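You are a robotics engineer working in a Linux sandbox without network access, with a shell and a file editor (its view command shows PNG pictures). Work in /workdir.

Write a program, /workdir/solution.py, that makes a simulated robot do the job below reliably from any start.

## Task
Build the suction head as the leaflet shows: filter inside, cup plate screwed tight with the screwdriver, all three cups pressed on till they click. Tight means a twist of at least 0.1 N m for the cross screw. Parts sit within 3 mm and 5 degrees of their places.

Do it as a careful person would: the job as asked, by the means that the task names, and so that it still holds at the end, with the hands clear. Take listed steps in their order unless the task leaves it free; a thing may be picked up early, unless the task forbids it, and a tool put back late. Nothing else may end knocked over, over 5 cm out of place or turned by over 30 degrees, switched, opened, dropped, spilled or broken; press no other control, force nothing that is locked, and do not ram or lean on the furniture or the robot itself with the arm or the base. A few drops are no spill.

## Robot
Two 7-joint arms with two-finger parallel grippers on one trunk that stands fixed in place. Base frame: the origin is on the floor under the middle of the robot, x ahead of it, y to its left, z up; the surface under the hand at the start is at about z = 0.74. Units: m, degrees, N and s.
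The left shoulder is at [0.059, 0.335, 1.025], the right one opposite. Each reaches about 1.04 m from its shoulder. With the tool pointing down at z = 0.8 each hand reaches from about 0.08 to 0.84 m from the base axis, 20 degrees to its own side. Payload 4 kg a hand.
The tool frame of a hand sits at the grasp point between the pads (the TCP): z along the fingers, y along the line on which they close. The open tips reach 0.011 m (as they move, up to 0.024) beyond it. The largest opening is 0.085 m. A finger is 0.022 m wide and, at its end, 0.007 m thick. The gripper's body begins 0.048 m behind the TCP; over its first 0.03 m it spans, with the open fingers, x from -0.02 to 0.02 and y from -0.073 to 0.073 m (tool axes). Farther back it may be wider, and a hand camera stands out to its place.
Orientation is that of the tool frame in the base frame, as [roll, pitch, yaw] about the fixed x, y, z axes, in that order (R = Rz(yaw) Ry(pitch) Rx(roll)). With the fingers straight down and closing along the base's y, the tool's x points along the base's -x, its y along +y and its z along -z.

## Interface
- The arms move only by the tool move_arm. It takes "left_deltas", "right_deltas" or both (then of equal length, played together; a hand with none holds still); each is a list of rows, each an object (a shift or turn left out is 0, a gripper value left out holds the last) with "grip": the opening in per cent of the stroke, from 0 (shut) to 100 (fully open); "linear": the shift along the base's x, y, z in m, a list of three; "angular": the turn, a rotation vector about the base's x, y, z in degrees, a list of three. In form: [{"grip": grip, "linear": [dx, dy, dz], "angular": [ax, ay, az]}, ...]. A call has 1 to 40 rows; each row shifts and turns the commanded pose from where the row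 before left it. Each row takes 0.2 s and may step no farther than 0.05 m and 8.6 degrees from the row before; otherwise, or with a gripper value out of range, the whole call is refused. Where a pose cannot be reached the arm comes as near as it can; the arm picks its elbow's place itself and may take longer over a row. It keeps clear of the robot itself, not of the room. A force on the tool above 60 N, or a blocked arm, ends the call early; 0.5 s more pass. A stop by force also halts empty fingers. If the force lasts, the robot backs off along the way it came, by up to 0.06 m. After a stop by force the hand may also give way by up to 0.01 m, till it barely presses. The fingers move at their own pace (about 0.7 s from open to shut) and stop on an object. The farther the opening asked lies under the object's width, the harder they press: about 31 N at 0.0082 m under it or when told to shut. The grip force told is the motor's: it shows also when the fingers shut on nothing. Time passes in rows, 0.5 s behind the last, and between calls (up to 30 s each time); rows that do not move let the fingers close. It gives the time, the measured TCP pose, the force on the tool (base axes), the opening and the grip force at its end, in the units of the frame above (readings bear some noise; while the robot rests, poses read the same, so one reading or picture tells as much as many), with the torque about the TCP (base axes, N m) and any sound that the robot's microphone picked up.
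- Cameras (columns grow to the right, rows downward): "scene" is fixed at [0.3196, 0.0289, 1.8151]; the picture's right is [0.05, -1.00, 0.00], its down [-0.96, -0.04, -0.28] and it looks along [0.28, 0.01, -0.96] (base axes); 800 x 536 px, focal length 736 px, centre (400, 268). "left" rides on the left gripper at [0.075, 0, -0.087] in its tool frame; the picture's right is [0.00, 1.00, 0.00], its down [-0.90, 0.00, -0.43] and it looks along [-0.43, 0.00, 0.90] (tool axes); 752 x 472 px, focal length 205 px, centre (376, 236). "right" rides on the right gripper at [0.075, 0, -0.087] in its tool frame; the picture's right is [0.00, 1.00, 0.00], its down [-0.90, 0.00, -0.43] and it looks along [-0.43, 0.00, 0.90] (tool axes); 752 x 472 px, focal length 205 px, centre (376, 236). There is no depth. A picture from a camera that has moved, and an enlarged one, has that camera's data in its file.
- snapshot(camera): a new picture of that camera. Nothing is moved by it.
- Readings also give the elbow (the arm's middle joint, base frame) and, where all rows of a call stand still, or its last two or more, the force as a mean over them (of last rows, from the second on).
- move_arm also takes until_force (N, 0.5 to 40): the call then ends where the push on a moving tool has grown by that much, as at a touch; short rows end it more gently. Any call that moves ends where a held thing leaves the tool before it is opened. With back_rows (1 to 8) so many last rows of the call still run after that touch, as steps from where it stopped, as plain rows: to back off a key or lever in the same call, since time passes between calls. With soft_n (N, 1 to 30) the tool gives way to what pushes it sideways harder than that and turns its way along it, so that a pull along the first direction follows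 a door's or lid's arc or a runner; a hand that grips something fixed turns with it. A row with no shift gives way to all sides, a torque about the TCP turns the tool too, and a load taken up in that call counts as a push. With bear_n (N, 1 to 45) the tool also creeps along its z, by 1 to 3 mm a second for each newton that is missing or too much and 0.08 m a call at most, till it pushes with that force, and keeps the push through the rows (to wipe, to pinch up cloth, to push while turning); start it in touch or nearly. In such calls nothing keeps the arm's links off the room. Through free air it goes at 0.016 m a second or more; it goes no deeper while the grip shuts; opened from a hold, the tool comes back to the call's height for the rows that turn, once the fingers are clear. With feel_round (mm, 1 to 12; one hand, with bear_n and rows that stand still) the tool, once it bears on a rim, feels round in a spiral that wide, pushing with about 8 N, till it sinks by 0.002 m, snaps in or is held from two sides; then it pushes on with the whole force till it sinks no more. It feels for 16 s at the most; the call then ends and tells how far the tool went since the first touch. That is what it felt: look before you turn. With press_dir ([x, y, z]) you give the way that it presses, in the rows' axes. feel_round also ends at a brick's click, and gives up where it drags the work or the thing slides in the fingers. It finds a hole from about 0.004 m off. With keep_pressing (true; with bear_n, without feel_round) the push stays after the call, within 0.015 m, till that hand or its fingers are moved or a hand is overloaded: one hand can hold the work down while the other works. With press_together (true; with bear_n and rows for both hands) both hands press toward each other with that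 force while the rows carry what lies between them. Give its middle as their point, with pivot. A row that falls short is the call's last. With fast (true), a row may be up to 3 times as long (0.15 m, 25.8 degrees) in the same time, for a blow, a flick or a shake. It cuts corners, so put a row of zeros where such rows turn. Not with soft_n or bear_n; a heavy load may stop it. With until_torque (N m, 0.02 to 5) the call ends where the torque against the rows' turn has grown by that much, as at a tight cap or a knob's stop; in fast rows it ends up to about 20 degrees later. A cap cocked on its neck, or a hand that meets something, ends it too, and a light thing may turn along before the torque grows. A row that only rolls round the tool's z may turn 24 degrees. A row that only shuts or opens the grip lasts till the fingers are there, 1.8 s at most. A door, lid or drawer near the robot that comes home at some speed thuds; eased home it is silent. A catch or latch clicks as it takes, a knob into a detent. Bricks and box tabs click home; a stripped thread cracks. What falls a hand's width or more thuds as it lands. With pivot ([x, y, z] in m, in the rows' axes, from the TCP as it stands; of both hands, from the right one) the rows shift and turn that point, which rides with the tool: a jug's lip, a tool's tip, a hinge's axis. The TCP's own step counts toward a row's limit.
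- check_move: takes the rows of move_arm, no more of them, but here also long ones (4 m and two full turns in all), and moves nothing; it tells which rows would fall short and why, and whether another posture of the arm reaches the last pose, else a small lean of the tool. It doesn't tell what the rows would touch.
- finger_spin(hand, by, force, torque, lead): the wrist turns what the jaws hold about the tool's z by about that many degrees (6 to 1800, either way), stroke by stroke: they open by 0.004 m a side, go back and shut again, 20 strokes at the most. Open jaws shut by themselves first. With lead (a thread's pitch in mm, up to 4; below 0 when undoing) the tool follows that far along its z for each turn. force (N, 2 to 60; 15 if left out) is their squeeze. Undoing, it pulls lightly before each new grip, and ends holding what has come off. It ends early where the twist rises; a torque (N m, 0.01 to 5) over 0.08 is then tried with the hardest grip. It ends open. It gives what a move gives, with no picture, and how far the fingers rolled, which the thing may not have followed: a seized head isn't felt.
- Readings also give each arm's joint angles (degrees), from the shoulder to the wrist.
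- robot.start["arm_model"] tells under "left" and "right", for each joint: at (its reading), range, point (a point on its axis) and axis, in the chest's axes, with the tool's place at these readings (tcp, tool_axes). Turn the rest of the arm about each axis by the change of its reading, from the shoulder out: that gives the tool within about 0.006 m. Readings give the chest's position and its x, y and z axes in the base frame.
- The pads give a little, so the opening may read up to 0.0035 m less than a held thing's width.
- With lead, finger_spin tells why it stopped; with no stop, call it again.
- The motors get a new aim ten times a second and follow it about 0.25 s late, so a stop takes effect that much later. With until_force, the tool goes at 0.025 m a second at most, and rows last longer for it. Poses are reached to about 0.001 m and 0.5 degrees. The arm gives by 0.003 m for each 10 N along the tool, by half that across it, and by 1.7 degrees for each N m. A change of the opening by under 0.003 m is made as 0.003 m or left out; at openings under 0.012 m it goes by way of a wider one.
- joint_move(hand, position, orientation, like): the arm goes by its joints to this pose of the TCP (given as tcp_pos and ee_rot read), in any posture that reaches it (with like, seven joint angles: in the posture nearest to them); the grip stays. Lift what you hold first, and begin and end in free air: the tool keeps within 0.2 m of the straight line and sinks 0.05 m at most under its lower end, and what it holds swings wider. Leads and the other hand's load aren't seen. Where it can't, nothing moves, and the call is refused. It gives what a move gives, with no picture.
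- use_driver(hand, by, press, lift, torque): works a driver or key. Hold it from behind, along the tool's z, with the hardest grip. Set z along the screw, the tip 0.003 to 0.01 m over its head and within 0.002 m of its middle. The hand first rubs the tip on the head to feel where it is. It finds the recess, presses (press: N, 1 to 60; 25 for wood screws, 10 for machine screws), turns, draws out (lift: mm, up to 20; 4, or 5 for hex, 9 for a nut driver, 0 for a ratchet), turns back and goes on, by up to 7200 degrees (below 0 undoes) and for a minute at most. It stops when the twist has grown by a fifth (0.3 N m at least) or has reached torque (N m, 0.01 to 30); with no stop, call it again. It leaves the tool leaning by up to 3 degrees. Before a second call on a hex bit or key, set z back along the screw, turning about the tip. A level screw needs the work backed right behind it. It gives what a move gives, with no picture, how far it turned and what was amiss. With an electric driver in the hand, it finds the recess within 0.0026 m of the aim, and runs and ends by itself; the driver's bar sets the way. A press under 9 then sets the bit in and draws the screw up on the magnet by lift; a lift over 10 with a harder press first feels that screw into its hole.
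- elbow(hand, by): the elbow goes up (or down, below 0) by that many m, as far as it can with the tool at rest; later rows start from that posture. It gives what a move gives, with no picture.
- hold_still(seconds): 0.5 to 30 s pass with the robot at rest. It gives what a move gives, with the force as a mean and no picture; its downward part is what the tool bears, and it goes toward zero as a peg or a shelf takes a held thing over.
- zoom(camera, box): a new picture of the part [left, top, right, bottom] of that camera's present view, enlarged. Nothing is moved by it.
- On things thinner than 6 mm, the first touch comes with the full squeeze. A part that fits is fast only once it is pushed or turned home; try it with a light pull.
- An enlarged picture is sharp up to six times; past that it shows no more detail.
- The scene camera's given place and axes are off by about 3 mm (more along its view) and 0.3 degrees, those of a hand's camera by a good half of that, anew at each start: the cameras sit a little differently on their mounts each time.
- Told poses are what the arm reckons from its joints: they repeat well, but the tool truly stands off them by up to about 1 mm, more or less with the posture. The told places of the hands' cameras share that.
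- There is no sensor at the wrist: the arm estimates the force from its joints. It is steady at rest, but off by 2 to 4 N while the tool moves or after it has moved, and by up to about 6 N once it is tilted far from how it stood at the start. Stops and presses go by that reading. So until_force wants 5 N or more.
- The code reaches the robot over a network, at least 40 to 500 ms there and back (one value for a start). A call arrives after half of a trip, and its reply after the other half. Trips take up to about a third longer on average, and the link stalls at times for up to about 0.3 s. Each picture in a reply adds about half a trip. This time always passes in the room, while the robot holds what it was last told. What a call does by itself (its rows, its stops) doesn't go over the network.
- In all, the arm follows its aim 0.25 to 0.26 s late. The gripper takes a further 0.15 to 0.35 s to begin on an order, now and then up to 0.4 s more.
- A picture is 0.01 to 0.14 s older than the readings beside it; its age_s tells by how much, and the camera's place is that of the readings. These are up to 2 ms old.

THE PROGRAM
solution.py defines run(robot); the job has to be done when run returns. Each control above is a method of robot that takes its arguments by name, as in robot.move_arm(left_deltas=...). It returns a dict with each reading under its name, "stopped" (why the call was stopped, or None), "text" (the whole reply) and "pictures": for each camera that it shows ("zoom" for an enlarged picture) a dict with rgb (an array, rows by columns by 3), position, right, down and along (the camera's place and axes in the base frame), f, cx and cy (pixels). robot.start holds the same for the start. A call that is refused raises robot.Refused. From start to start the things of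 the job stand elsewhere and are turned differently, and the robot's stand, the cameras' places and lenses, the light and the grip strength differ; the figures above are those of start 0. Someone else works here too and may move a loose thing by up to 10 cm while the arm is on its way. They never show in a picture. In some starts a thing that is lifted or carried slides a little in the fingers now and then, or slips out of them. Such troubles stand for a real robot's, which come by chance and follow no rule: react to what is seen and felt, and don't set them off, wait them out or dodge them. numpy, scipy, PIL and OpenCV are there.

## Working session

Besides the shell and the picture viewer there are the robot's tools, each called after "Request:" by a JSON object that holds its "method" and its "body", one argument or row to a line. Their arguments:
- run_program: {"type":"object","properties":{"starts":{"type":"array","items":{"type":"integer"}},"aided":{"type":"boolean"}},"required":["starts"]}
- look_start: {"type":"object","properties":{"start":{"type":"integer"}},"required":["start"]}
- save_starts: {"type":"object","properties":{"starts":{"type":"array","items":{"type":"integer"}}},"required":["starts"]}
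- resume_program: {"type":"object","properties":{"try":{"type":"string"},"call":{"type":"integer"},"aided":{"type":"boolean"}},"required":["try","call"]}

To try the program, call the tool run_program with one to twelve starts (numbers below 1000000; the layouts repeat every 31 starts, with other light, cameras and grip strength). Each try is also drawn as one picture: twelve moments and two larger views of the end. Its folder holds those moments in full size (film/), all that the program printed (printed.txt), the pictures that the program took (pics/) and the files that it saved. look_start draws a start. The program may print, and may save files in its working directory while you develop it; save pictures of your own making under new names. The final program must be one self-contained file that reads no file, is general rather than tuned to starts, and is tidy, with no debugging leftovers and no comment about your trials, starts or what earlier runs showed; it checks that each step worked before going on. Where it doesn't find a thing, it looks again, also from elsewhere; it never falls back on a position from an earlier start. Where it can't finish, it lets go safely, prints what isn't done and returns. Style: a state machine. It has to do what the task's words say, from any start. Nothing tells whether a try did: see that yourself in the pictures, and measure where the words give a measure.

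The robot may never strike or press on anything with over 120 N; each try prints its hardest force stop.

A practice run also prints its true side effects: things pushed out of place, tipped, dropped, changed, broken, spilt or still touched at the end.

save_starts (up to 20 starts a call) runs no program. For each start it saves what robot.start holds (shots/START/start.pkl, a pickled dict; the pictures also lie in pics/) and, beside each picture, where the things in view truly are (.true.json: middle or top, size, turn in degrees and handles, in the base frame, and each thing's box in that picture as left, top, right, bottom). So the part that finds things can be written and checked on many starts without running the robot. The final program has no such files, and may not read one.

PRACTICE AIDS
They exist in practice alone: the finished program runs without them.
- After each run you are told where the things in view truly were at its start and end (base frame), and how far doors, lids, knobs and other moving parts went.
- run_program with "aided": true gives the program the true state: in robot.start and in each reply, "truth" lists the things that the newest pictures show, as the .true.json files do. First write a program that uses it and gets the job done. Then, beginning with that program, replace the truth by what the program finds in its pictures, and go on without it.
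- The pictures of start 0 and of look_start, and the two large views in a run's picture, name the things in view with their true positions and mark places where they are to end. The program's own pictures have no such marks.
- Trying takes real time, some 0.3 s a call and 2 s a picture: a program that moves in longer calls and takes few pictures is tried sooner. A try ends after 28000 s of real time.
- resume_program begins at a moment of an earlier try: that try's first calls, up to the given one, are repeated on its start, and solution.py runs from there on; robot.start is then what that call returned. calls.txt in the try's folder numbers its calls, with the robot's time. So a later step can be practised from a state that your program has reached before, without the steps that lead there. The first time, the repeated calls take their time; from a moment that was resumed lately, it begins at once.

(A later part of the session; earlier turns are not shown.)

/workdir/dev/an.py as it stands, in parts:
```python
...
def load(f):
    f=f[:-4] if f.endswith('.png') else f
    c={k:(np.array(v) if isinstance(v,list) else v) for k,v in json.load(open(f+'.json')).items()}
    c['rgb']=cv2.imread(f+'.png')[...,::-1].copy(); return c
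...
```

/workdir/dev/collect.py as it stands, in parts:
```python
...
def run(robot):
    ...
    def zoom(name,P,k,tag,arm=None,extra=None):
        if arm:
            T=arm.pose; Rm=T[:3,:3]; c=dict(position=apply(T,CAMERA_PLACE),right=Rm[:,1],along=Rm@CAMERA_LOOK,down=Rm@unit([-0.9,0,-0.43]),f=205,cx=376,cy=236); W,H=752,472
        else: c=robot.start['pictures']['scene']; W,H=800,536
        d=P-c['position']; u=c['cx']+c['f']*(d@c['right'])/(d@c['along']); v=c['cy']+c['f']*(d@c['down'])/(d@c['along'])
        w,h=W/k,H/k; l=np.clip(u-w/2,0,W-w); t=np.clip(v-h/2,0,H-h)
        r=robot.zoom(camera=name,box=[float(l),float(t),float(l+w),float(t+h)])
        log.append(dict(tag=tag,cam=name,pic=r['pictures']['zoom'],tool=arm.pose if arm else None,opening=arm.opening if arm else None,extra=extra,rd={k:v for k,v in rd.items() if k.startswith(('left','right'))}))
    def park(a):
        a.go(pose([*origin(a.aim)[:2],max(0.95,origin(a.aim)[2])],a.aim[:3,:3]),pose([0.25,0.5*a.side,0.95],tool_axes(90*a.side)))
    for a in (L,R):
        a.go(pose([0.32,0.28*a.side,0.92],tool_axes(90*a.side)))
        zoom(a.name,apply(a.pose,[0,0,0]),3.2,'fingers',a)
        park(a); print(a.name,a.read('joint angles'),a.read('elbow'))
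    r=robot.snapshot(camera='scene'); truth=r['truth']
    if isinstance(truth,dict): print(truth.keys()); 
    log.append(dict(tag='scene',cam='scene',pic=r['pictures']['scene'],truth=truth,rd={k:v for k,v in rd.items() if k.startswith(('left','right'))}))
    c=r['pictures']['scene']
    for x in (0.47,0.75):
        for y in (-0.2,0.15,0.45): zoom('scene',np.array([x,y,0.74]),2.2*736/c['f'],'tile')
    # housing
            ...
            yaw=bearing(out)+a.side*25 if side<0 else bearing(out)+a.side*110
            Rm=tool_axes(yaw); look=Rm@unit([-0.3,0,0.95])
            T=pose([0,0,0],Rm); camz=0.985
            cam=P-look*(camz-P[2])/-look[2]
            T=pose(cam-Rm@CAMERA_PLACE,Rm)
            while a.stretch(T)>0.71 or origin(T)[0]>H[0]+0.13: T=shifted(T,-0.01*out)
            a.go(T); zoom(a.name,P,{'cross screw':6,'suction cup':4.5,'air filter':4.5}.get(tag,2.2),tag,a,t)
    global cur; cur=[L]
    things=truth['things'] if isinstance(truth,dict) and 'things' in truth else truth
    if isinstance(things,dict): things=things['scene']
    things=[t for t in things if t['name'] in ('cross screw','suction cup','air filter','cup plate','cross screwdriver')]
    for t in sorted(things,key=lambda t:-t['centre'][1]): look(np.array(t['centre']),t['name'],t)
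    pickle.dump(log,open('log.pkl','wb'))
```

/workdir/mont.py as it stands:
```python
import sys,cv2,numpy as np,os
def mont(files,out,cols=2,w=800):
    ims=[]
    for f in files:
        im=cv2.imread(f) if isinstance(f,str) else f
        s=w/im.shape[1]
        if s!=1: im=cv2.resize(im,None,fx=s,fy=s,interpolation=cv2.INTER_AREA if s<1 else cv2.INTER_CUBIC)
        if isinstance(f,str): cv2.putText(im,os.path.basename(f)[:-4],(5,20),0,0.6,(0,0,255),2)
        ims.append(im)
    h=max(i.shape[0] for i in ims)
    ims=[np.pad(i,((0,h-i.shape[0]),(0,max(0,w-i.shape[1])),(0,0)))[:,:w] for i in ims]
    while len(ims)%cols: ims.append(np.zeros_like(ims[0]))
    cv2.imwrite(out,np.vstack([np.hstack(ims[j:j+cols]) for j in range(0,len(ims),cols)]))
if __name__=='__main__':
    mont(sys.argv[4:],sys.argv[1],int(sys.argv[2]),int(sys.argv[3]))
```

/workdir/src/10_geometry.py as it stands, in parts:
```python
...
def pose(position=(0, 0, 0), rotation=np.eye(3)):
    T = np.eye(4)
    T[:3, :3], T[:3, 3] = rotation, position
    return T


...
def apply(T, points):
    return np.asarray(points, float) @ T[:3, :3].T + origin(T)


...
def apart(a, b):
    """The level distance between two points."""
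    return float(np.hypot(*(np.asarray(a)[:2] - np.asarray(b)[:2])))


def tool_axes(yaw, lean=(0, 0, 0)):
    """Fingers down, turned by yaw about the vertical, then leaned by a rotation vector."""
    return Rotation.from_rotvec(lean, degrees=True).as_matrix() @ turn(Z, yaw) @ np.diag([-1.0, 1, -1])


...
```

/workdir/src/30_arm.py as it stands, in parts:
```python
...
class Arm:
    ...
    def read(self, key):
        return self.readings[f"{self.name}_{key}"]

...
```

Request:
{"method": "run_program", "body": {
  "starts": [3],
  "aided": true
}}

```text
start 3: the program ran to its end; ended at 78 s after 50 calls; force stops 0; side effects: none; picture: runs/019_start3/film.png
truly, at the start (base frame, m): air filter middle [0.772, 0.293, 0.759], turned 48.0 degrees; cup plate middle [0.627, 0.445, 0.755], turned 131.0 degrees; cross screw middle [0.758, -0.255, 0.744], turned -113.0 degrees; cross screw middle [0.674, 0.021, 0.744], turned 75.0 degrees; suction cup middle [0.655, -0.232, 0.758], turned -112.0 degrees; suction cup middle [0.498, 0.16, 0.758], turned -53.0 degrees; suction cup middle [0.772, -0.203, 0.758], turned 158.0 degrees; cross screwdriver middle [0.543, -0.02, 0.755], turned -102.0 degrees
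truly, at the end (base frame, m): air filter middle [0.772, 0.293, 0.759], turned 48.0 degrees; cup plate middle [0.627, 0.445, 0.755], turned 131.0 degrees; cross screw middle [0.758, -0.255, 0.744], turned -113.0 degrees; cross screw middle [0.674, 0.021, 0.744], turned 75.0 degrees; suction cup middle [0.655, -0.232, 0.758], turned -112.0 degrees; suction cup middle [0.498, 0.16, 0.758], turned -53.0 degrees; suction cup middle [0.772, -0.203, 0.758], turned 158.0 degrees; cross screwdriver middle [0.543, -0.02, 0.755], turned -102.0 degrees
left [-35.6, 0.0, 6.6, 126.2, -0.1, 53.8, 132.2] [0.0571, 0.3349, 1.4459]
right [-62.4, 0.8, -20.0, 125.6, 0.2, 53.7, 132.2] [0.0571, -0.3359, 1.4459]
H [0.6515 0.1415 0.815 ]
```

```bash
cd /workdir; ls runs/019_start3; python mont.py v/a.png 5 400 runs/019_start3/pics/0*zoom.png
```

```text
calls.txt
film
film.png
log.pkl
pics
printed.txt
solution.py
```

View /workdir/v/a.png

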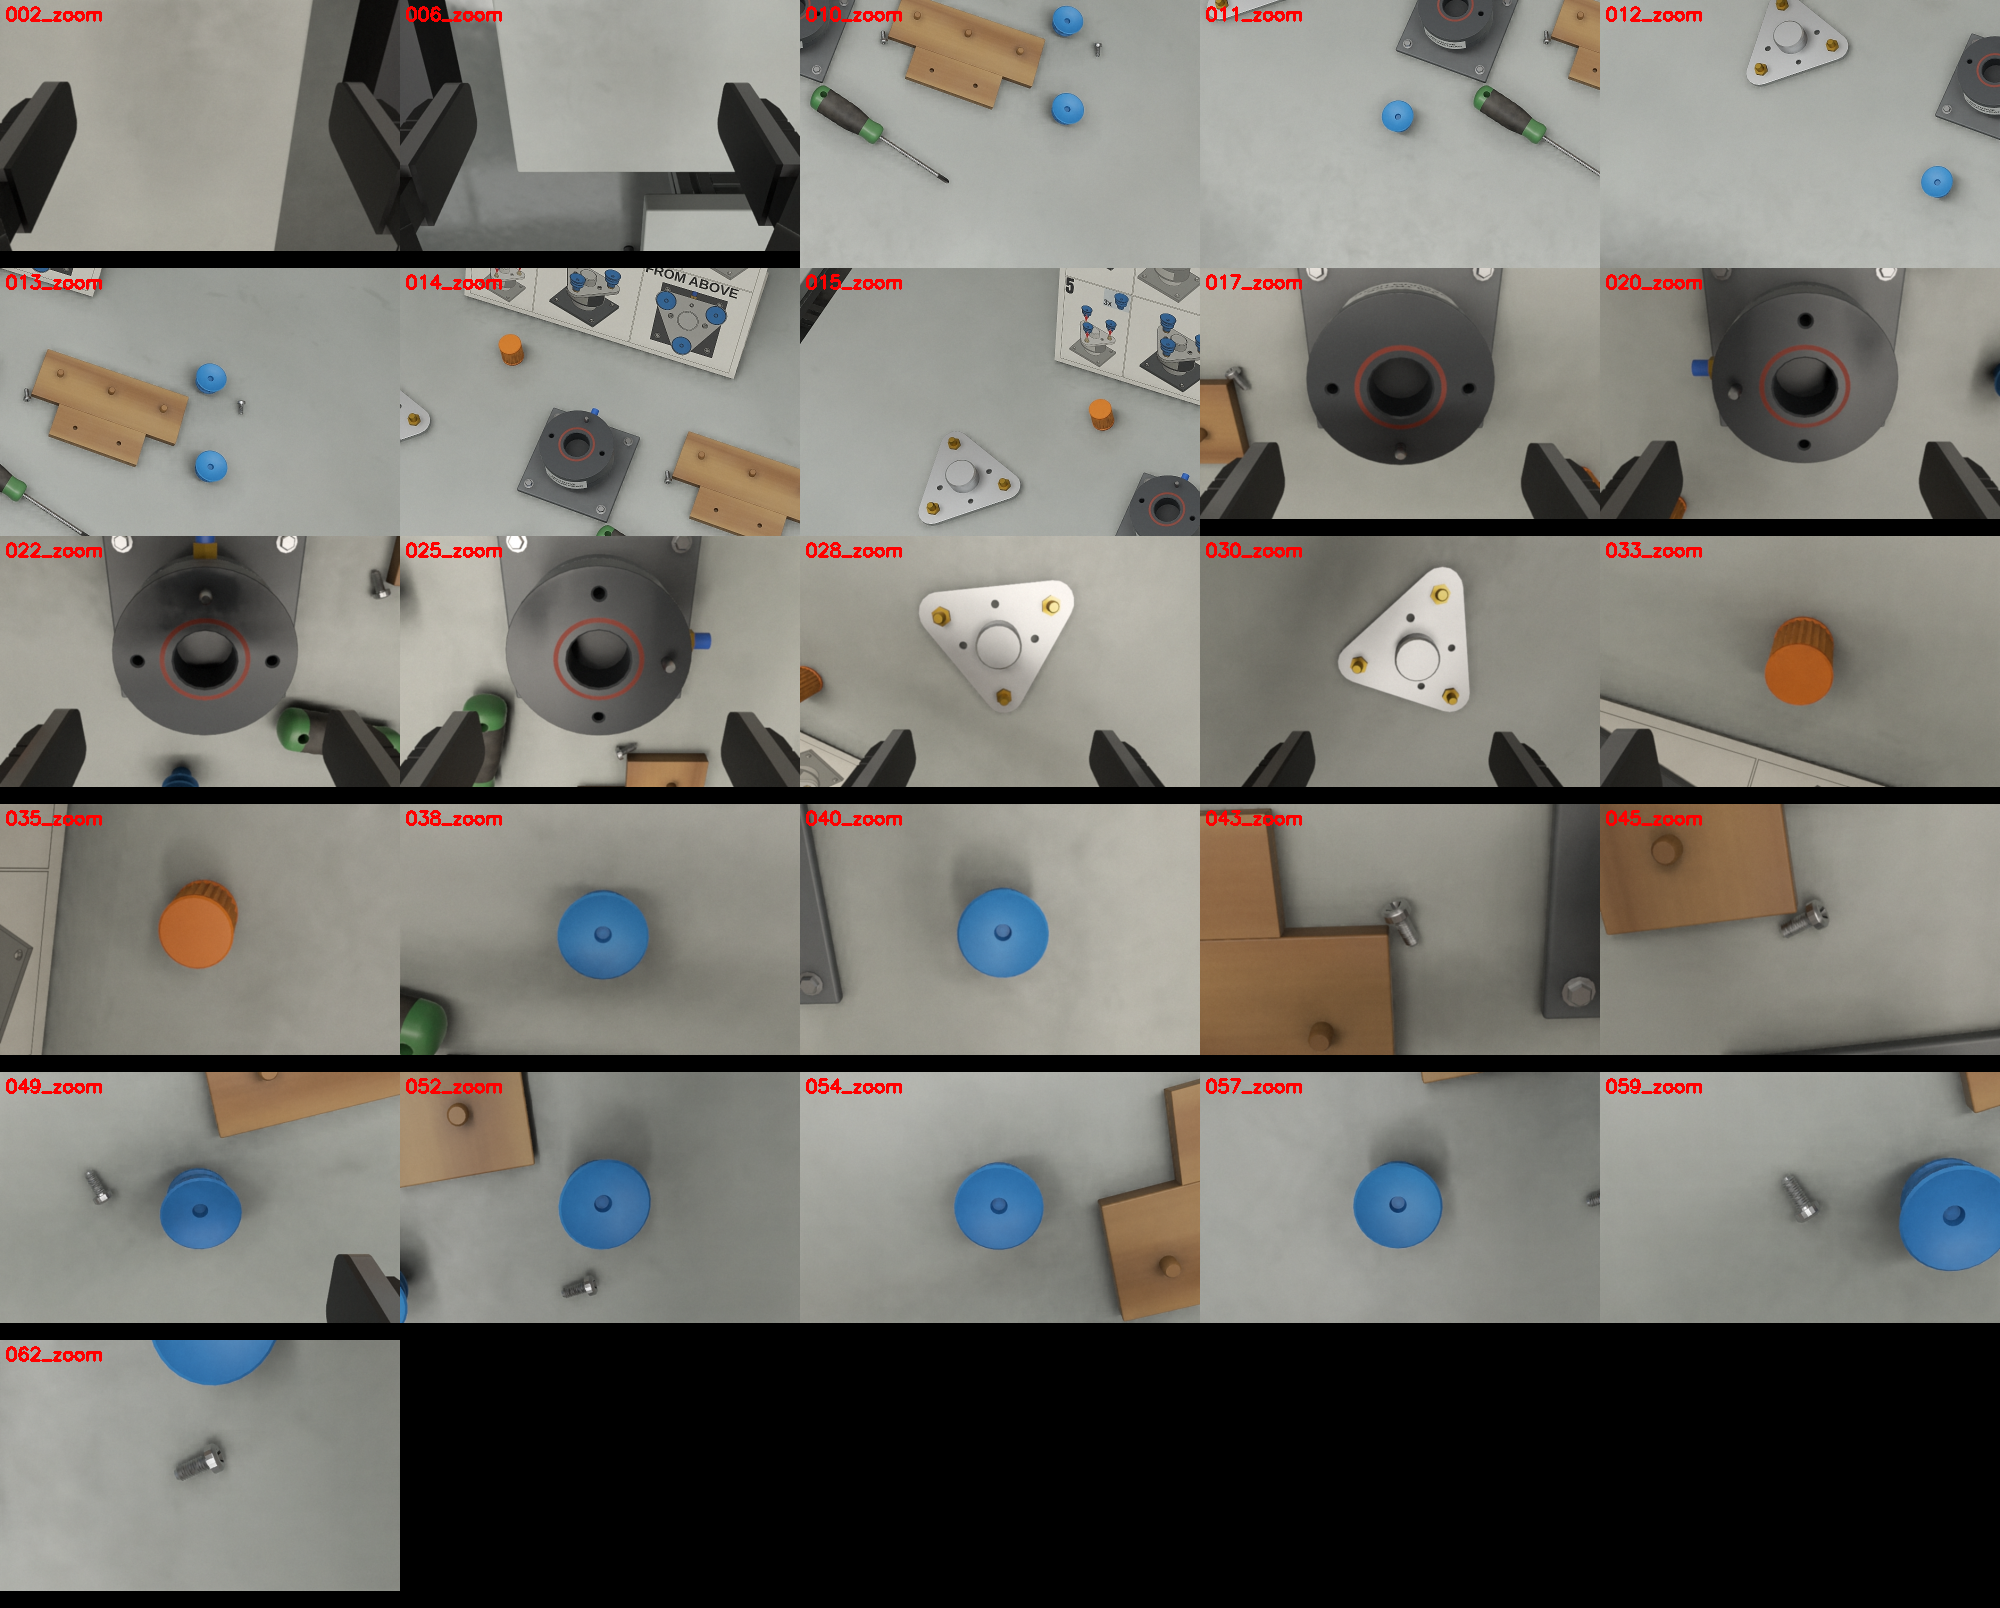

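```bash
cd /workdir; python - <<'E'
import pickle
log=pickle.load(open('runs/019_start3/log.pkl','rb'))
print([l['tag'] for l in log]); print([t['name'] for t in log[2]['truth']]); print(log[0]['pic'].keys()); print(log[2]['pic']['rgb'].shape, log[3]['pic']['rgb'].shape)
E
tail -22 runs/019_start3/calls.txt | cut -c1-150; ls runs/019_start3/pics | tail -24
```

```text
['fingers', 'fingers', 'scene', 'tile', 'tile', 'tile', 'tile', 'tile', 'tile', 'housing', 'housing', 'housing', 'housing', 'cup plate', 'cup plate', 'air filter', 'air filter', 'suction cup', 'suction cup', 'cross screw', 'cross screw', 'suction cup', 'suction cup', 'suction cup', 'suction cup', 'cross screw', 'cross screw']
['air filter', 'cup plate', 'cross screw', 'cross screw', 'suction cup', 'suction cup', 'suction cup']
dict_keys(['position', 'right', 'down', 'along', 'f', 'cx', 'cy', 'age_s', 'rgb'])
(536, 800, 3) (536, 800, 3)
29 41.7 s zoom
30 45.0 s move_arm
31 45.1 s zoom
32 48.0 s move_arm
33 48.2 s zoom
34 51.3 s move_arm
35 51.4 s zoom
36 54.3 s move_arm
37 54.4 s zoom
38 59.5 s move_arm
39 62.8 s move_arm
40 62.9 s zoom
41 65.8 s move_arm
42 66.0 s zoom
43 69.0 s move_arm
44 69.2 s zoom
45 72.1 s move_arm
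46 72.2 s zoom
47 75.1 s move_arm
48 75.3 s zoom
49 78.2 s move_arm
50 78.3 s zoom
033_zoom.json
033_zoom.png
035_zoom.json
035_zoom.png
038_zoom.json
038_zoom.png
040_zoom.json
040_zoom.png
043_zoom.json
043_zoom.png
045_zoom.json
045_zoom.png
049_zoom.json
049_zoom.png
052_zoom.json
052_zoom.png
054_zoom.json
054_zoom.png
057_zoom.json
057_zoom.png
059_zoom.json
059_zoom.png
062_zoom.json
062_zoom.png
```

```bash
cd /workdir; python - <<'E'
s=open('dev/collect.py').read()
s=s.replace("a.go(pose([0.32,0.28*a.side,0.92],tool_axes(90*a.side)))\n        zoom(a.name,apply(a.pose,[0,0,0]),3.2,'fingers',a)",
"a.go(pose([0.36,0.24*a.side,0.95],tool_axes(30*a.side)),pose([0.36,0.24*a.side,0.86],tool_axes(30*a.side)))\n        zoom(a.name,apply(a.pose,[0,0,0]),3.0,'fingers',a)")
s=s.replace("        log.append(dict(tag=tag,","        seen.extend(r.get('truth',[]))\n        log.append(dict(tag=tag,")
s=s.replace("log=[]","log=[]; seen=list(robot.start['truth'])")
s=s.replace("""    things=truth['things'] if isinstance(truth,dict) and 'things' in truth else truth
    if isinstance(things,dict): things=things['scene']
""","""    things=[]
    for t in list(truth)+seen[::-1]:
        if not any(t['name']==u['name'] and apart(t['centre'],u['centre'])<0.01 for u in things): things.append(t)
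    log[2]['truth']=things
""")
open('dev/collect.py','w').write(s)
E
cp dev/collect.py solution.py
```

```text
(no output)
```

Request:
{"method": "run_program", "body": {
  "starts": [0,1,2,4,6,7,9,11,12,15,16,20],
  "aided": true
}}

```text
start 0: the program ran to its end; ended at 82 s after 54 calls; force stops 0; side effects: none; picture: runs/020_start0/film.png
truly, at the start (base frame, m): air filter middle [0.667, 0.181, 0.759], turned -29.0 degrees; cup plate middle [0.606, 0.457, 0.755], turned -56.0 degrees; cross screw middle [0.722, -0.047, 0.744], turned -29.0 degrees; cross screw middle [0.665, -0.007, 0.744], turned 11.0 degrees; suction cup middle [0.644, -0.278, 0.758], turned 31.0 degrees; suction cup middle [0.727, 0.158, 0.758], turned 92.0 degrees; suction cup middle [0.705, -0.194, 0.758], turned -172.0 degrees; cross screwdriver middle [0.551, -0.128, 0.755], turned -81.0 degrees
truly, at the end (base frame, m): air filter middle [0.667, 0.181, 0.759], turned -29.0 degrees; cup plate middle [0.606, 0.457, 0.755], turned -56.0 degrees; cross screw middle [0.722, -0.047, 0.744], turned -29.0 degrees; cross screw middle [0.665, -0.007, 0.744], turned 11.0 degrees; suction cup middle [0.644, -0.278, 0.758], turned 31.0 degrees; suction cup middle [0.727, 0.158, 0.758], turned 92.0 degrees; suction cup middle [0.705, -0.194, 0.758], turned -172.0 degrees; cross screwdriver middle [0.551, -0.128, 0.755], turned -81.0 degrees; leaflet middle [0.891, 0.059, 0.873], turned -93.0 degrees
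left [-50.2, 0.5, -8.2, 125.7, 0.3, 53.9, 131.7] [0.0581, 0.336, 1.446]
right [-72.5, 1.3, -31.0, 125.1, 1.1, 53.9, 131.1] [0.056, -0.3381, 1.446]
H [0.5945 0.0855 0.815 ]

start 1: the program crashed; ended at 19 s after 16 calls; force stops 0; side effects: none; picture: runs/020_start1/film.png
truly, at the start (base frame, m): air filter middle [0.511, 0.243, 0.759], turned -11.0 degrees; cup plate middle [0.561, 0.505, 0.755], turned 178.0 degrees; cross screw middle [0.634, 0.25, 0.744], turned -30.0 degrees; cross screw middle [0.911, -0.092, 0.744], turned 107.0 degrees; suction cup middle [0.729, 0.111, 0.758], turned -76.0 degrees; suction cup middle [0.771, 0.047, 0.758], turned -75.0 degrees; suction cup middle [0.575, 0.045, 0.758], turned 27.0 degrees; cross screwdriver middle [0.483, -0.015, 0.755], turned -84.0 degrees
truly, at the end (base frame, m): air filter middle [0.511, 0.243, 0.759], turned -11.0 degrees; cup plate middle [0.561, 0.505, 0.755], turned 178.0 degrees; cross screw middle [0.634, 0.25, 0.744], turned -30.0 degrees; cross screw middle [0.911, -0.092, 0.744], turned 107.0 degrees; suction cup middle [0.729, 0.111, 0.758], turned -76.0 degrees; suction cup middle [0.771, 0.047, 0.758], turned -75.0 degrees; suction cup middle [0.575, 0.045, 0.758], turned 27.0 degrees; cross screwdriver middle [0.483, -0.015, 0.755], turned -84.0 degrees; leaflet middle [0.943, 0.215, 0.873], turned -91.0 degrees
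left [25.5, 47.6, 118.7, 127.6, -40.8, 82.7, -160.3] [0.3501, 0.208, 1.3039]
right [-3.6, -1.0, 38.4, 127.1, 0.8, 53.5, 131.5] [0.0559, -0.3371, 1.4458]
H [0.6495 0.1335 0.815 ]
Traceback (most recent call last):
  File "solution.py", line 35, in run
    L.go(pose(H+[0,0,0.07],tool_axes(yaw))); zoom('left',H,3,'housing',L,H)
    ~~~~^^^^^^^^^^^^^^^^^^^^^^^^^^^^^^^^^^^
  File "<string>", line 146, in go
<run_path>.Setback: the left hand was stopped: it fell short

start 2: the program ran to its end; ended at 83 s after 54 calls; force stops 0; side effects: none; picture: runs/020_start2/film.png
truly, at the start (base frame, m): air filter middle [0.743, 0.203, 0.759], turned -152.0 degrees; cup plate middle [0.496, 0.133, 0.755], turned 95.0 degrees; cross screw middle [0.69, 0.14, 0.744], turned -111.0 degrees; cross screw middle [0.647, -0.328, 0.744], turned -75.0 degrees; suction cup middle [0.753, 0.137, 0.758], turned -82.0 degrees; suction cup middle [0.477, -0.003, 0.758], turned -123.0 degrees; suction cup middle [0.707, -0.287, 0.758], turned -116.0 degrees; cross screwdriver middle [0.525, -0.177, 0.755], turned -66.0 degrees
truly, at the end (base frame, m): air filter middle [0.743, 0.203, 0.759], turned -152.0 degrees; cup plate middle [0.496, 0.133, 0.755], turned 95.0 degrees; cross screw middle [0.69, 0.14, 0.744], turned -111.0 degrees; cross screw middle [0.647, -0.328, 0.744], turned -75.0 degrees; suction cup middle [0.753, 0.137, 0.758], turned -82.0 degrees; suction cup middle [0.477, -0.003, 0.758], turned -123.0 degrees; suction cup middle [0.707, -0.287, 0.758], turned -116.0 degrees; cross screwdriver middle [0.525, -0.177, 0.755], turned -66.0 degrees; leaflet middle [0.889, 0.04, 0.873], turned -90.0 degrees
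left [-92.1, 2.4, -50.5, 124.7, 2.2, 53.8, 130.2] [0.0521, 0.3421, 1.445]
right [-62.0, 0.7, -19.9, 125.7, 0.4, 53.5, 131.6] [0.0559, -0.336, 1.446]
H [0.5995 0.0385 0.815 ]

start 4: the program ran to its end; ended at 89 s after 54 calls; force stops 0; side effects: none; picture: runs/020_start4/film.png
truly, at the start (base frame, m): air filter middle [0.452, 0.198, 0.759], turned -141.0 degrees; cup plate middle [0.706, 0.238, 0.755], turned 77.0 degrees; cross screw middle [0.753, 0.072, 0.744], turned -84.0 degrees; suction cup middle [0.677, 0.015, 0.758], turned -9.0 degrees; suction cup middle [0.508, 0.056, 0.758], turned -75.0 degrees; suction cup middle [0.733, -0.258, 0.758], turned -21.0 degrees; cross screwdriver middle [0.466, -0.12, 0.755], turned -123.0 degrees
truly, at the end (base frame, m): air filter middle [0.452, 0.198, 0.759], turned -141.0 degrees; cup plate middle [0.706, 0.238, 0.755], turned 77.0 degrees; cross screw middle [0.753, 0.072, 0.744], turned -84.0 degrees; suction cup middle [0.677, 0.015, 0.758], turned -9.0 degrees; suction cup middle [0.508, 0.056, 0.758], turned -75.0 degrees; suction cup middle [0.733, -0.258, 0.758], turned -21.0 degrees; cross screwdriver middle [0.466, -0.12, 0.755], turned -123.0 degrees; leaflet middle [0.919, 0.051, 0.873], turned -93.0 degrees
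left [-85.3, 1.8, -43.6, 125.1, 1.6, 53.6, 130.6] [0.0538, 0.339, 1.445]
right [-54.9, 0.6, -12.3, 125.7, -0.3, 53.6, 132.5] [0.057, -0.3362, 1.4462]
H [0.6495 0.0915 0.815 ]

start 6: the program ran to its end; ended at 107 s after 54 calls; force stops 0; side effects: none; picture: runs/020_start6/film.png
truly, at the start (base frame, m): air filter middle [0.584, 0.269, 0.759], turned 113.0 degrees; cup plate middle [0.576, 0.437, 0.755], turned -150.0 degrees; cross screw middle [0.755, 0.054, 0.744], turned 133.0 degrees; suction cup middle [0.636, -0.246, 0.758], turned 116.0 degrees; suction cup middle [0.652, 0.25, 0.758], turned -58.0 degrees; suction cup middle [0.594, 0.013, 0.758], turned 21.0 degrees; cross screwdriver middle [0.487, -0.062, 0.755], turned -59.0 degrees
truly, at the end (base frame, m): air filter middle [0.584, 0.269, 0.759], turned 113.0 degrees; cup plate middle [0.576, 0.437, 0.755], turned -150.0 degrees; cross screw middle [0.73, -0.072, 0.744], turned -46.0 degrees; cross screw middle [0.755, 0.054, 0.744], turned 133.0 degrees; suction cup middle [0.636, -0.246, 0.758], turned 116.0 degrees; suction cup middle [0.652, 0.25, 0.758], turned -58.0 degrees; suction cup middle [0.594, 0.013, 0.758], turned 21.0 degrees; cross screwdriver middle [0.487, -0.062, 0.755], turned -59.0 degrees
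left [-77.3, 1.3, -35.3, 125.2, 0.8, 53.7, 131.6] [0.055, 0.337, 1.446]
right [-65.6, 0.9, -23.8, 125.4, 0.5, 53.7, 131.6] [0.056, -0.3359, 1.4462]
H [0.5985 0.1445 0.815 ]

start 7: the program ran to its end; ended at 104 s after 54 calls; force stops 0; side effects: none; picture: runs/020_start7/film.png
truly, at the start (base frame, m): air filter middle [0.741, 0.11, 0.759], turned -128.0 degrees; cup plate middle [0.663, 0.331, 0.755], turned -134.0 degrees; cross screw middle [0.831, -0.282, 0.744], turned -63.0 degrees; cross screw middle [0.768, -0.181, 0.744], turned 140.0 degrees; suction cup middle [0.665, -0.038, 0.758], turned -143.0 degrees; suction cup middle [0.676, -0.281, 0.758], turned 154.0 degrees; suction cup middle [0.689, -0.167, 0.77], turned -178.0 degrees; cross screwdriver middle [0.447, -0.095, 0.755], turned -72.0 degrees
truly, at the end (base frame, m): air filter middle [0.741, 0.11, 0.759], turned -128.0 degrees; cup plate middle [0.663, 0.331, 0.755], turned -134.0 degrees; cross screw middle [0.831, -0.282, 0.744], turned -63.0 degrees; cross screw middle [0.768, -0.181, 0.744], turned 140.0 degrees; suction cup middle [0.665, -0.038, 0.758], turned -143.0 degrees; suction cup middle [0.676, -0.281, 0.758], turned 154.0 degrees; suction cup middle [0.689, -0.167, 0.77], turned -178.0 degrees; leaflet middle [0.934, 0.017, 0.873], turned -84.0 degrees; cross screwdriver middle [0.447, -0.095, 0.755], turned -72.0 degrees
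left [-32.2, 0.0, 10.5, 126.4, -0.5, 53.7, 132.8] [0.058, 0.3351, 1.446]
right [-100.0, 3.4, -59.3, 124.8, 3.7, 53.7, 128.3] [0.0481, -0.3479, 1.445]
H [0.6475 0.0865 0.815 ]

start 9: the program ran to its end; ended at 81 s after 54 calls; force stops 0; side effects: none; picture: runs/020_start9/film.png
truly, at the start (base frame, m): air filter middle [0.478, 0.146, 0.759], turned -89.0 degrees; cup plate middle [0.641, 0.266, 0.755], turned 142.0 degrees; cross screw middle [0.483, 0.03, 0.744], turned -11.0 degrees; cross screw middle [0.649, -0.061, 0.744], turned -74.0 degrees; suction cup middle [0.639, -0.114, 0.77], turned 58.0 degrees; suction cup middle [0.704, -0.033, 0.758], turned -18.0 degrees; suction cup middle [0.721, -0.155, 0.758], turned -84.0 degrees; cross screwdriver middle [0.387, -0.095, 0.755], turned -123.0 degrees
truly, at the end (base frame, m): air filter middle [0.478, 0.146, 0.759], turned -89.0 degrees; cup plate middle [0.641, 0.266, 0.755], turned 142.0 degrees; cross screw middle [0.483, 0.03, 0.744], turned -11.0 degrees; cross screw middle [0.649, -0.061, 0.744], turned -74.0 degrees; suction cup middle [0.639, -0.114, 0.77], turned 58.0 degrees; suction cup middle [0.704, -0.033, 0.758], turned -18.0 degrees; suction cup middle [0.721, -0.155, 0.758], turned -84.0 degrees; leaflet middle [0.875, 0.134, 0.873], turned -85.0 degrees; cross screwdriver middle [0.387, -0.095, 0.755], turned -123.0 degrees
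left [-39.8, 0.2, 1.7, 126.1, 0.3, 53.7, 131.2] [0.058, 0.335, 1.4461]
right [-75.1, 1.7, -33.3, 125.0, 1.1, 53.8, 131.1] [0.0559, -0.3399, 1.4449]
H [0.5995 0.0405 0.815 ]

start 11: the program ran to its end; ended at 90 s after 54 calls; force stops 0; side effects: none; picture: runs/020_start11/film.png
truly, at the start (base frame, m): air filter middle [0.511, 0.042, 0.759], turned -17.0 degrees; cup plate middle [0.585, 0.333, 0.755], turned -112.0 degrees; cross screw middle [0.684, -0.294, 0.744], turned 154.0 degrees; cross screw middle [0.763, 0.098, 0.744], turned -57.0 degrees; suction cup middle [0.74, 0.182, 0.758], turned 56.0 degrees; suction cup middle [0.567, 0.185, 0.756], turned -2.0 degrees; suction cup middle [0.58, -0.065, 0.758], turned -89.0 degrees; cross screwdriver middle [0.466, -0.14, 0.755], turned -112.0 degrees
truly, at the end (base frame, m): air filter middle [0.511, 0.042, 0.759], turned -17.0 degrees; cup plate middle [0.585, 0.333, 0.755], turned -112.0 degrees; cross screw middle [0.684, -0.294, 0.744], turned 154.0 degrees; cross screw middle [0.763, 0.098, 0.744], turned -57.0 degrees; suction cup middle [0.74, 0.182, 0.758], turned 56.0 degrees; suction cup middle [0.567, 0.185, 0.756], turned -2.0 degrees; suction cup middle [0.58, -0.065, 0.758], turned -89.0 degrees; cross screwdriver middle [0.466, -0.14, 0.755], turned -112.0 degrees
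left [-34.8, 0.1, 7.5, 126.2, -0.2, 53.9, 132.6] [0.058, 0.3351, 1.4461]
right [-79.7, 1.9, -37.8, 124.8, 1.2, 54.0, 131.1] [0.0549, -0.3411, 1.445]
H [0.6015 0.0875 0.815 ]

start 12: the program ran to its end; ended at 90 s after 54 calls; force stops 0; side effects: none; picture: runs/020_start12/film.png
truly, at the start (base frame, m): air filter middle [0.657, 0.205, 0.759], turned -154.0 degrees; cup plate middle [0.675, 0.402, 0.755], turned -58.0 degrees; cross screw middle [0.629, -0.285, 0.744], turned -104.0 degrees; cross screw middle [0.654, -0.019, 0.744], turned -27.0 degrees; suction cup middle [0.749, -0.006, 0.758], turned -155.0 degrees; suction cup middle [0.701, 0.072, 0.758], turned 134.0 degrees; suction cup middle [0.567, -0.171, 0.758], turned 101.0 degrees; cross screwdriver middle [0.402, -0.06, 0.755], turned -57.0 degrees; leaflet middle [0.896, 0.07, 0.873], turned -89.0 degrees
truly, at the end (base frame, m): air filter middle [0.657, 0.205, 0.759], turned -154.0 degrees; cup plate middle [0.675, 0.402, 0.755], turned -58.0 degrees; cross screw middle [0.629, -0.285, 0.744], turned -104.0 degrees; cross screw middle [0.654, -0.019, 0.744], turned -27.0 degrees; suction cup middle [0.749, -0.006, 0.758], turned -155.0 degrees; suction cup middle [0.701, 0.072, 0.758], turned 134.0 degrees; suction cup middle [0.567, -0.171, 0.758], turned 101.0 degrees; cross screwdriver middle [0.402, -0.06, 0.755], turned -57.0 degrees; leaflet middle [0.896, 0.07, 0.873], turned -89.0 degrees
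left [-41.9, 0.1, 0.2, 126.2, 0.0, 53.6, 132.1] [0.057, 0.3339, 1.446]
right [-80.4, 1.6, -38.7, 125.1, 1.4, 53.6, 130.9] [0.0549, -0.3391, 1.446]
H [0.5995 0.0875 0.815 ]

start 15: the program ran to its end; ended at 110 s after 54 calls; force stops 0; side effects: none; picture: runs/020_start15/film.png
truly, at the start (base frame, m): air filter middle [0.564, 0.124, 0.759], turned -11.0 degrees; cup plate middle [0.558, 0.292, 0.755], turned 120.0 degrees; cross screw middle [0.706, 0.167, 0.744], turned -72.0 degrees; cross screw middle [0.657, 0.147, 0.744], turned -81.0 degrees; suction cup middle [0.529, -0.051, 0.758], turned 58.0 degrees; suction cup middle [0.767, -0.268, 0.756], turned -88.0 degrees; suction cup middle [0.609, -0.153, 0.756], turned -98.0 degrees; cross screwdriver middle [0.531, -0.22, 0.755], turned -74.0 degrees
truly, at the end (base frame, m): air filter middle [0.564, 0.124, 0.759], turned -11.0 degrees; cup plate middle [0.558, 0.292, 0.755], turned 120.0 degrees; cross screw middle [0.706, 0.167, 0.744], turned -72.0 degrees; cross screw middle [0.657, 0.147, 0.744], turned -81.0 degrees; suction cup middle [0.529, -0.051, 0.758], turned 58.0 degrees; suction cup middle [0.767, -0.268, 0.756], turned -88.0 degrees; suction cup middle [0.609, -0.153, 0.756], turned -98.0 degrees; cross screwdriver middle [0.531, -0.22, 0.755], turned -74.0 degrees; leaflet middle [0.917, -0.071, 0.873], turned -88.0 degrees
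left [-39.9, 0.3, 2.3, 125.9, 0.0, 54.0, 132.2] [0.059, 0.3361, 1.446]
right [-57.8, 0.4, -15.9, 125.9, 0.1, 53.4, 132.0] [0.0561, -0.3341, 1.446]
H [0.6535 0.0405 0.815 ]

start 16: the program ran to its end; ended at 86 s after 55 calls; force stops 0; side effects: none; picture: runs/020_start16/film.png
truly, at the start (base frame, m): air filter middle [0.601, 0.235, 0.759], turned 120.0 degrees; cup plate middle [0.529, 0.364, 0.755], turned -164.0 degrees; cross screw middle [0.714, -0.273, 0.744], turned -9.0 degrees; cross screw middle [0.431, 0.12, 0.744], turned 174.0 degrees; suction cup middle [0.534, 0.219, 0.758], turned 59.0 degrees; suction cup middle [0.744, -0.136, 0.758], turned 115.0 degrees; suction cup middle [0.614, -0.001, 0.758], turned -170.0 degrees; leaflet middle [0.861, 0.217, 0.873], turned -93.0 degrees
truly, at the end (base frame, m): air filter middle [0.601, 0.235, 0.759], turned 120.0 degrees; cup plate middle [0.529, 0.364, 0.755], turned -164.0 degrees; cross screw middle [0.714, -0.273, 0.744], turned -9.0 degrees; cross screw middle [0.431, 0.12, 0.744], turned 174.0 degrees; suction cup middle [0.534, 0.219, 0.758], turned 59.0 degrees; suction cup middle [0.744, -0.136, 0.758], turned 115.0 degrees; suction cup middle [0.614, -0.001, 0.758], turned -170.0 degrees; cross screwdriver middle [0.568, -0.187, 0.755], turned -55.0 degrees
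left [-56.0, 0.6, -13.8, 125.8, 0.1, 53.5, 132.1] [0.057, 0.3359, 1.4461]
right [-48.8, 0.5, -6.6, 125.5, 0.1, 54.0, 131.9] [0.0581, -0.3362, 1.446]
H [0.6005 0.0885 0.815 ]

start 20: the program ran to its end; ended at 80 s after 54 calls; force stops 0; side effects: none; picture: runs/020_start20/film.png
truly, at the start (base frame, m): air filter middle [0.737, 0.277, 0.759], turned -175.0 degrees; cup plate middle [0.71, 0.393, 0.755], turned -93.0 degrees; cross screw middle [0.736, 0.053, 0.744], turned 104.0 degrees; cross screw middle [0.768, 0.132, 0.744], turned 97.0 degrees; suction cup middle [0.684, -0.046, 0.77], turned -178.0 degrees; suction cup middle [0.777, -0.184, 0.758], turned 172.0 degrees; suction cup middle [0.555, 0.018, 0.758], turned -109.0 degrees; cross screwdriver middle [0.505, -0.16, 0.755], turned -90.0 degrees
truly, at the end (base frame, m): air filter middle [0.737, 0.277, 0.759], turned -175.0 degrees; cup plate middle [0.71, 0.393, 0.755], turned -93.0 degrees; cross screw middle [0.736, 0.053, 0.744], turned 104.0 degrees; cross screw middle [0.768, 0.132, 0.744], turned 97.0 degrees; suction cup middle [0.684, -0.046, 0.77], turned -178.0 degrees; suction cup middle [0.777, -0.184, 0.758], turned 172.0 degrees; suction cup middle [0.555, 0.018, 0.758], turned -109.0 degrees; cross screwdriver middle [0.505, -0.16, 0.755], turned -90.0 degrees; leaflet middle [0.931, 0.152, 0.873], turned -89.0 degrees
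left [-34.4, 0.1, 7.8, 126.2, 0.0, 53.9, 132.1] [0.0581, 0.3348, 1.4461]
right [-33.7, -0.1, 9.0, 126.2, -0.3, 53.9, 132.7] [0.057, -0.3349, 1.446]
H [0.6455 0.0855 0.815 ]
```

```bash
cd /workdir; python - <<'E'
import pickle
for s in range(21):
    d=pickle.load(open(f'shots/{s}/start.pkl','rb'))
    print(s,[int(x) for x in d['left_joint angles']],[int(x) for x in d['right_joint angles']],[round(x,2) for x in d['left_tcp_pos']+d['right_tcp_pos']],round(d['left_ee_rot'][2]),round(d['right_ee_rot'][2]))
E
```

```text
0 [-12, 25, -41, 81, 16, 79, 150] [-22, 32, -60, 84, 27, 79, 140] [0.5, 0.22, 1.04, 0.5, -0.22, 1.02] -180 -180
1 [22, 16, 49, 81, -12, 87, -153] [43, 16, 0, 80, 0, 83, 136] [0.46, 0.42, 1.1, 0.38, -0.03, 1.08] 180 180
2 [-36, 30, -73, 83, 29, 87, 143] [-19, 18, -57, 83, 15, 86, 142] [0.47, 0.27, 1.07, 0.42, -0.18, 1.1] -180 180
3 [-6, 28, -38, 81, 17, 76, 147] [-28, 22, -71, 86, 21, 86, 137] [0.51, 0.19, 1.02, 0.42, -0.19, 1.09] 180 -180
4 [-32, 21, -76, 83, 21, 91, 138] [-7, 30, -45, 75, 21, 83, 143] [0.41, 0.21, 1.12, 0.51, -0.18, 1.05] -180 -180
5 [-37, 23, -66, 79, 21, 90, 153] [-7, 18, -45, 80, 13, 86, 142] [0.46, 0.29, 1.11, 0.43, -0.16, 1.1] -180 -180
6 [-17, 34, -61, 77, 29, 84, 137] [-20, 30, -54, 85, 25, 77, 143] [0.51, 0.19, 1.04, 0.5, -0.22, 1.02] -180 -180
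7 [11, 20, -26, 79, 8, 81, 142] [-39, 30, -78, 81, 30, 91, 143] [0.45, 0.11, 1.07, 0.47, -0.28, 1.09] -180 180
8 [9, 17, -25, 76, 7, 87, 146] [-39, 18, -76, 86, 17, 88, 143] [0.44, 0.13, 1.11, 0.4, -0.22, 1.11] 180 -180
9 [-10, 19, -30, 83, 10, 79, 159] [-25, 31, -61, 87, 28, 78, 141] [0.48, 0.25, 1.06, 0.49, -0.23, 1.01] 180 180
10 [-5, 27, -37, 77, 16, 80, 148] [-28, 29, -64, 83, 26, 83, 143] [0.51, 0.19, 1.04, 0.49, -0.24, 1.05] -180 180
11 [-6, 19, -24, 83, 8, 78, 161] [-28, 30, -66, 80, 27, 86, 143] [0.48, 0.25, 1.05, 0.49, -0.24, 1.07] 180 -180
12 [3, 32, -32, 74, 17, 78, 144] [-33, 20, -73, 86, 19, 88, 140] [0.53, 0.14, 1.01, 0.41, -0.21, 1.1] 180 180
13 [1, 4, -15, 89, 1, 85, 163] [0, 31, -36, 73, 18, 80, 144] [0.39, 0.24, 1.11, 0.52, -0.15, 1.03] -180 180
14 [33, 24, 56, 79, -20, 86, -158] [16, 23, -23, 79, 9, 79, 140] [0.51, 0.35, 1.08, 0.45, -0.09, 1.05] -180 -180
15 [-1, 15, -34, 79, 8, 87, 147] [-9, 32, -47, 79, 23, 79, 141] [0.43, 0.17, 1.11, 0.51, -0.18, 1.02] 180 -180
16 [-17, 26, -47, 84, 19, 77, 149] [-33, 5, 5, 99, 0, 75, -140] [0.49, 0.23, 1.03, 0.33, -0.55, 1.05] -180 -180
17 [-21, 22, -47, 81, 16, 83, 154] [-8, 31, -47, 76, 23, 81, 142] [0.48, 0.25, 1.07, 0.52, -0.17, 1.03] 180 180
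18 [3, 12, -24, 79, 5, 88, 151] [-7, 31, -46, 74, 22, 83, 142] [0.42, 0.18, 1.12, 0.52, -0.17, 1.04] 180 180
19 [-49, 27, -81, 83, 27, 92, 149] [23, 22, -15, 66, 5, 91, 142] [0.44, 0.32, 1.11, 0.45, -0.07, 1.11] -180 180
20 [-8, 16, -22, 86, 6, 78, 165] [11, 20, -27, 77, 9, 83, 141] [0.47, 0.27, 1.06, 0.45, -0.11, 1.08] -180 -180
```

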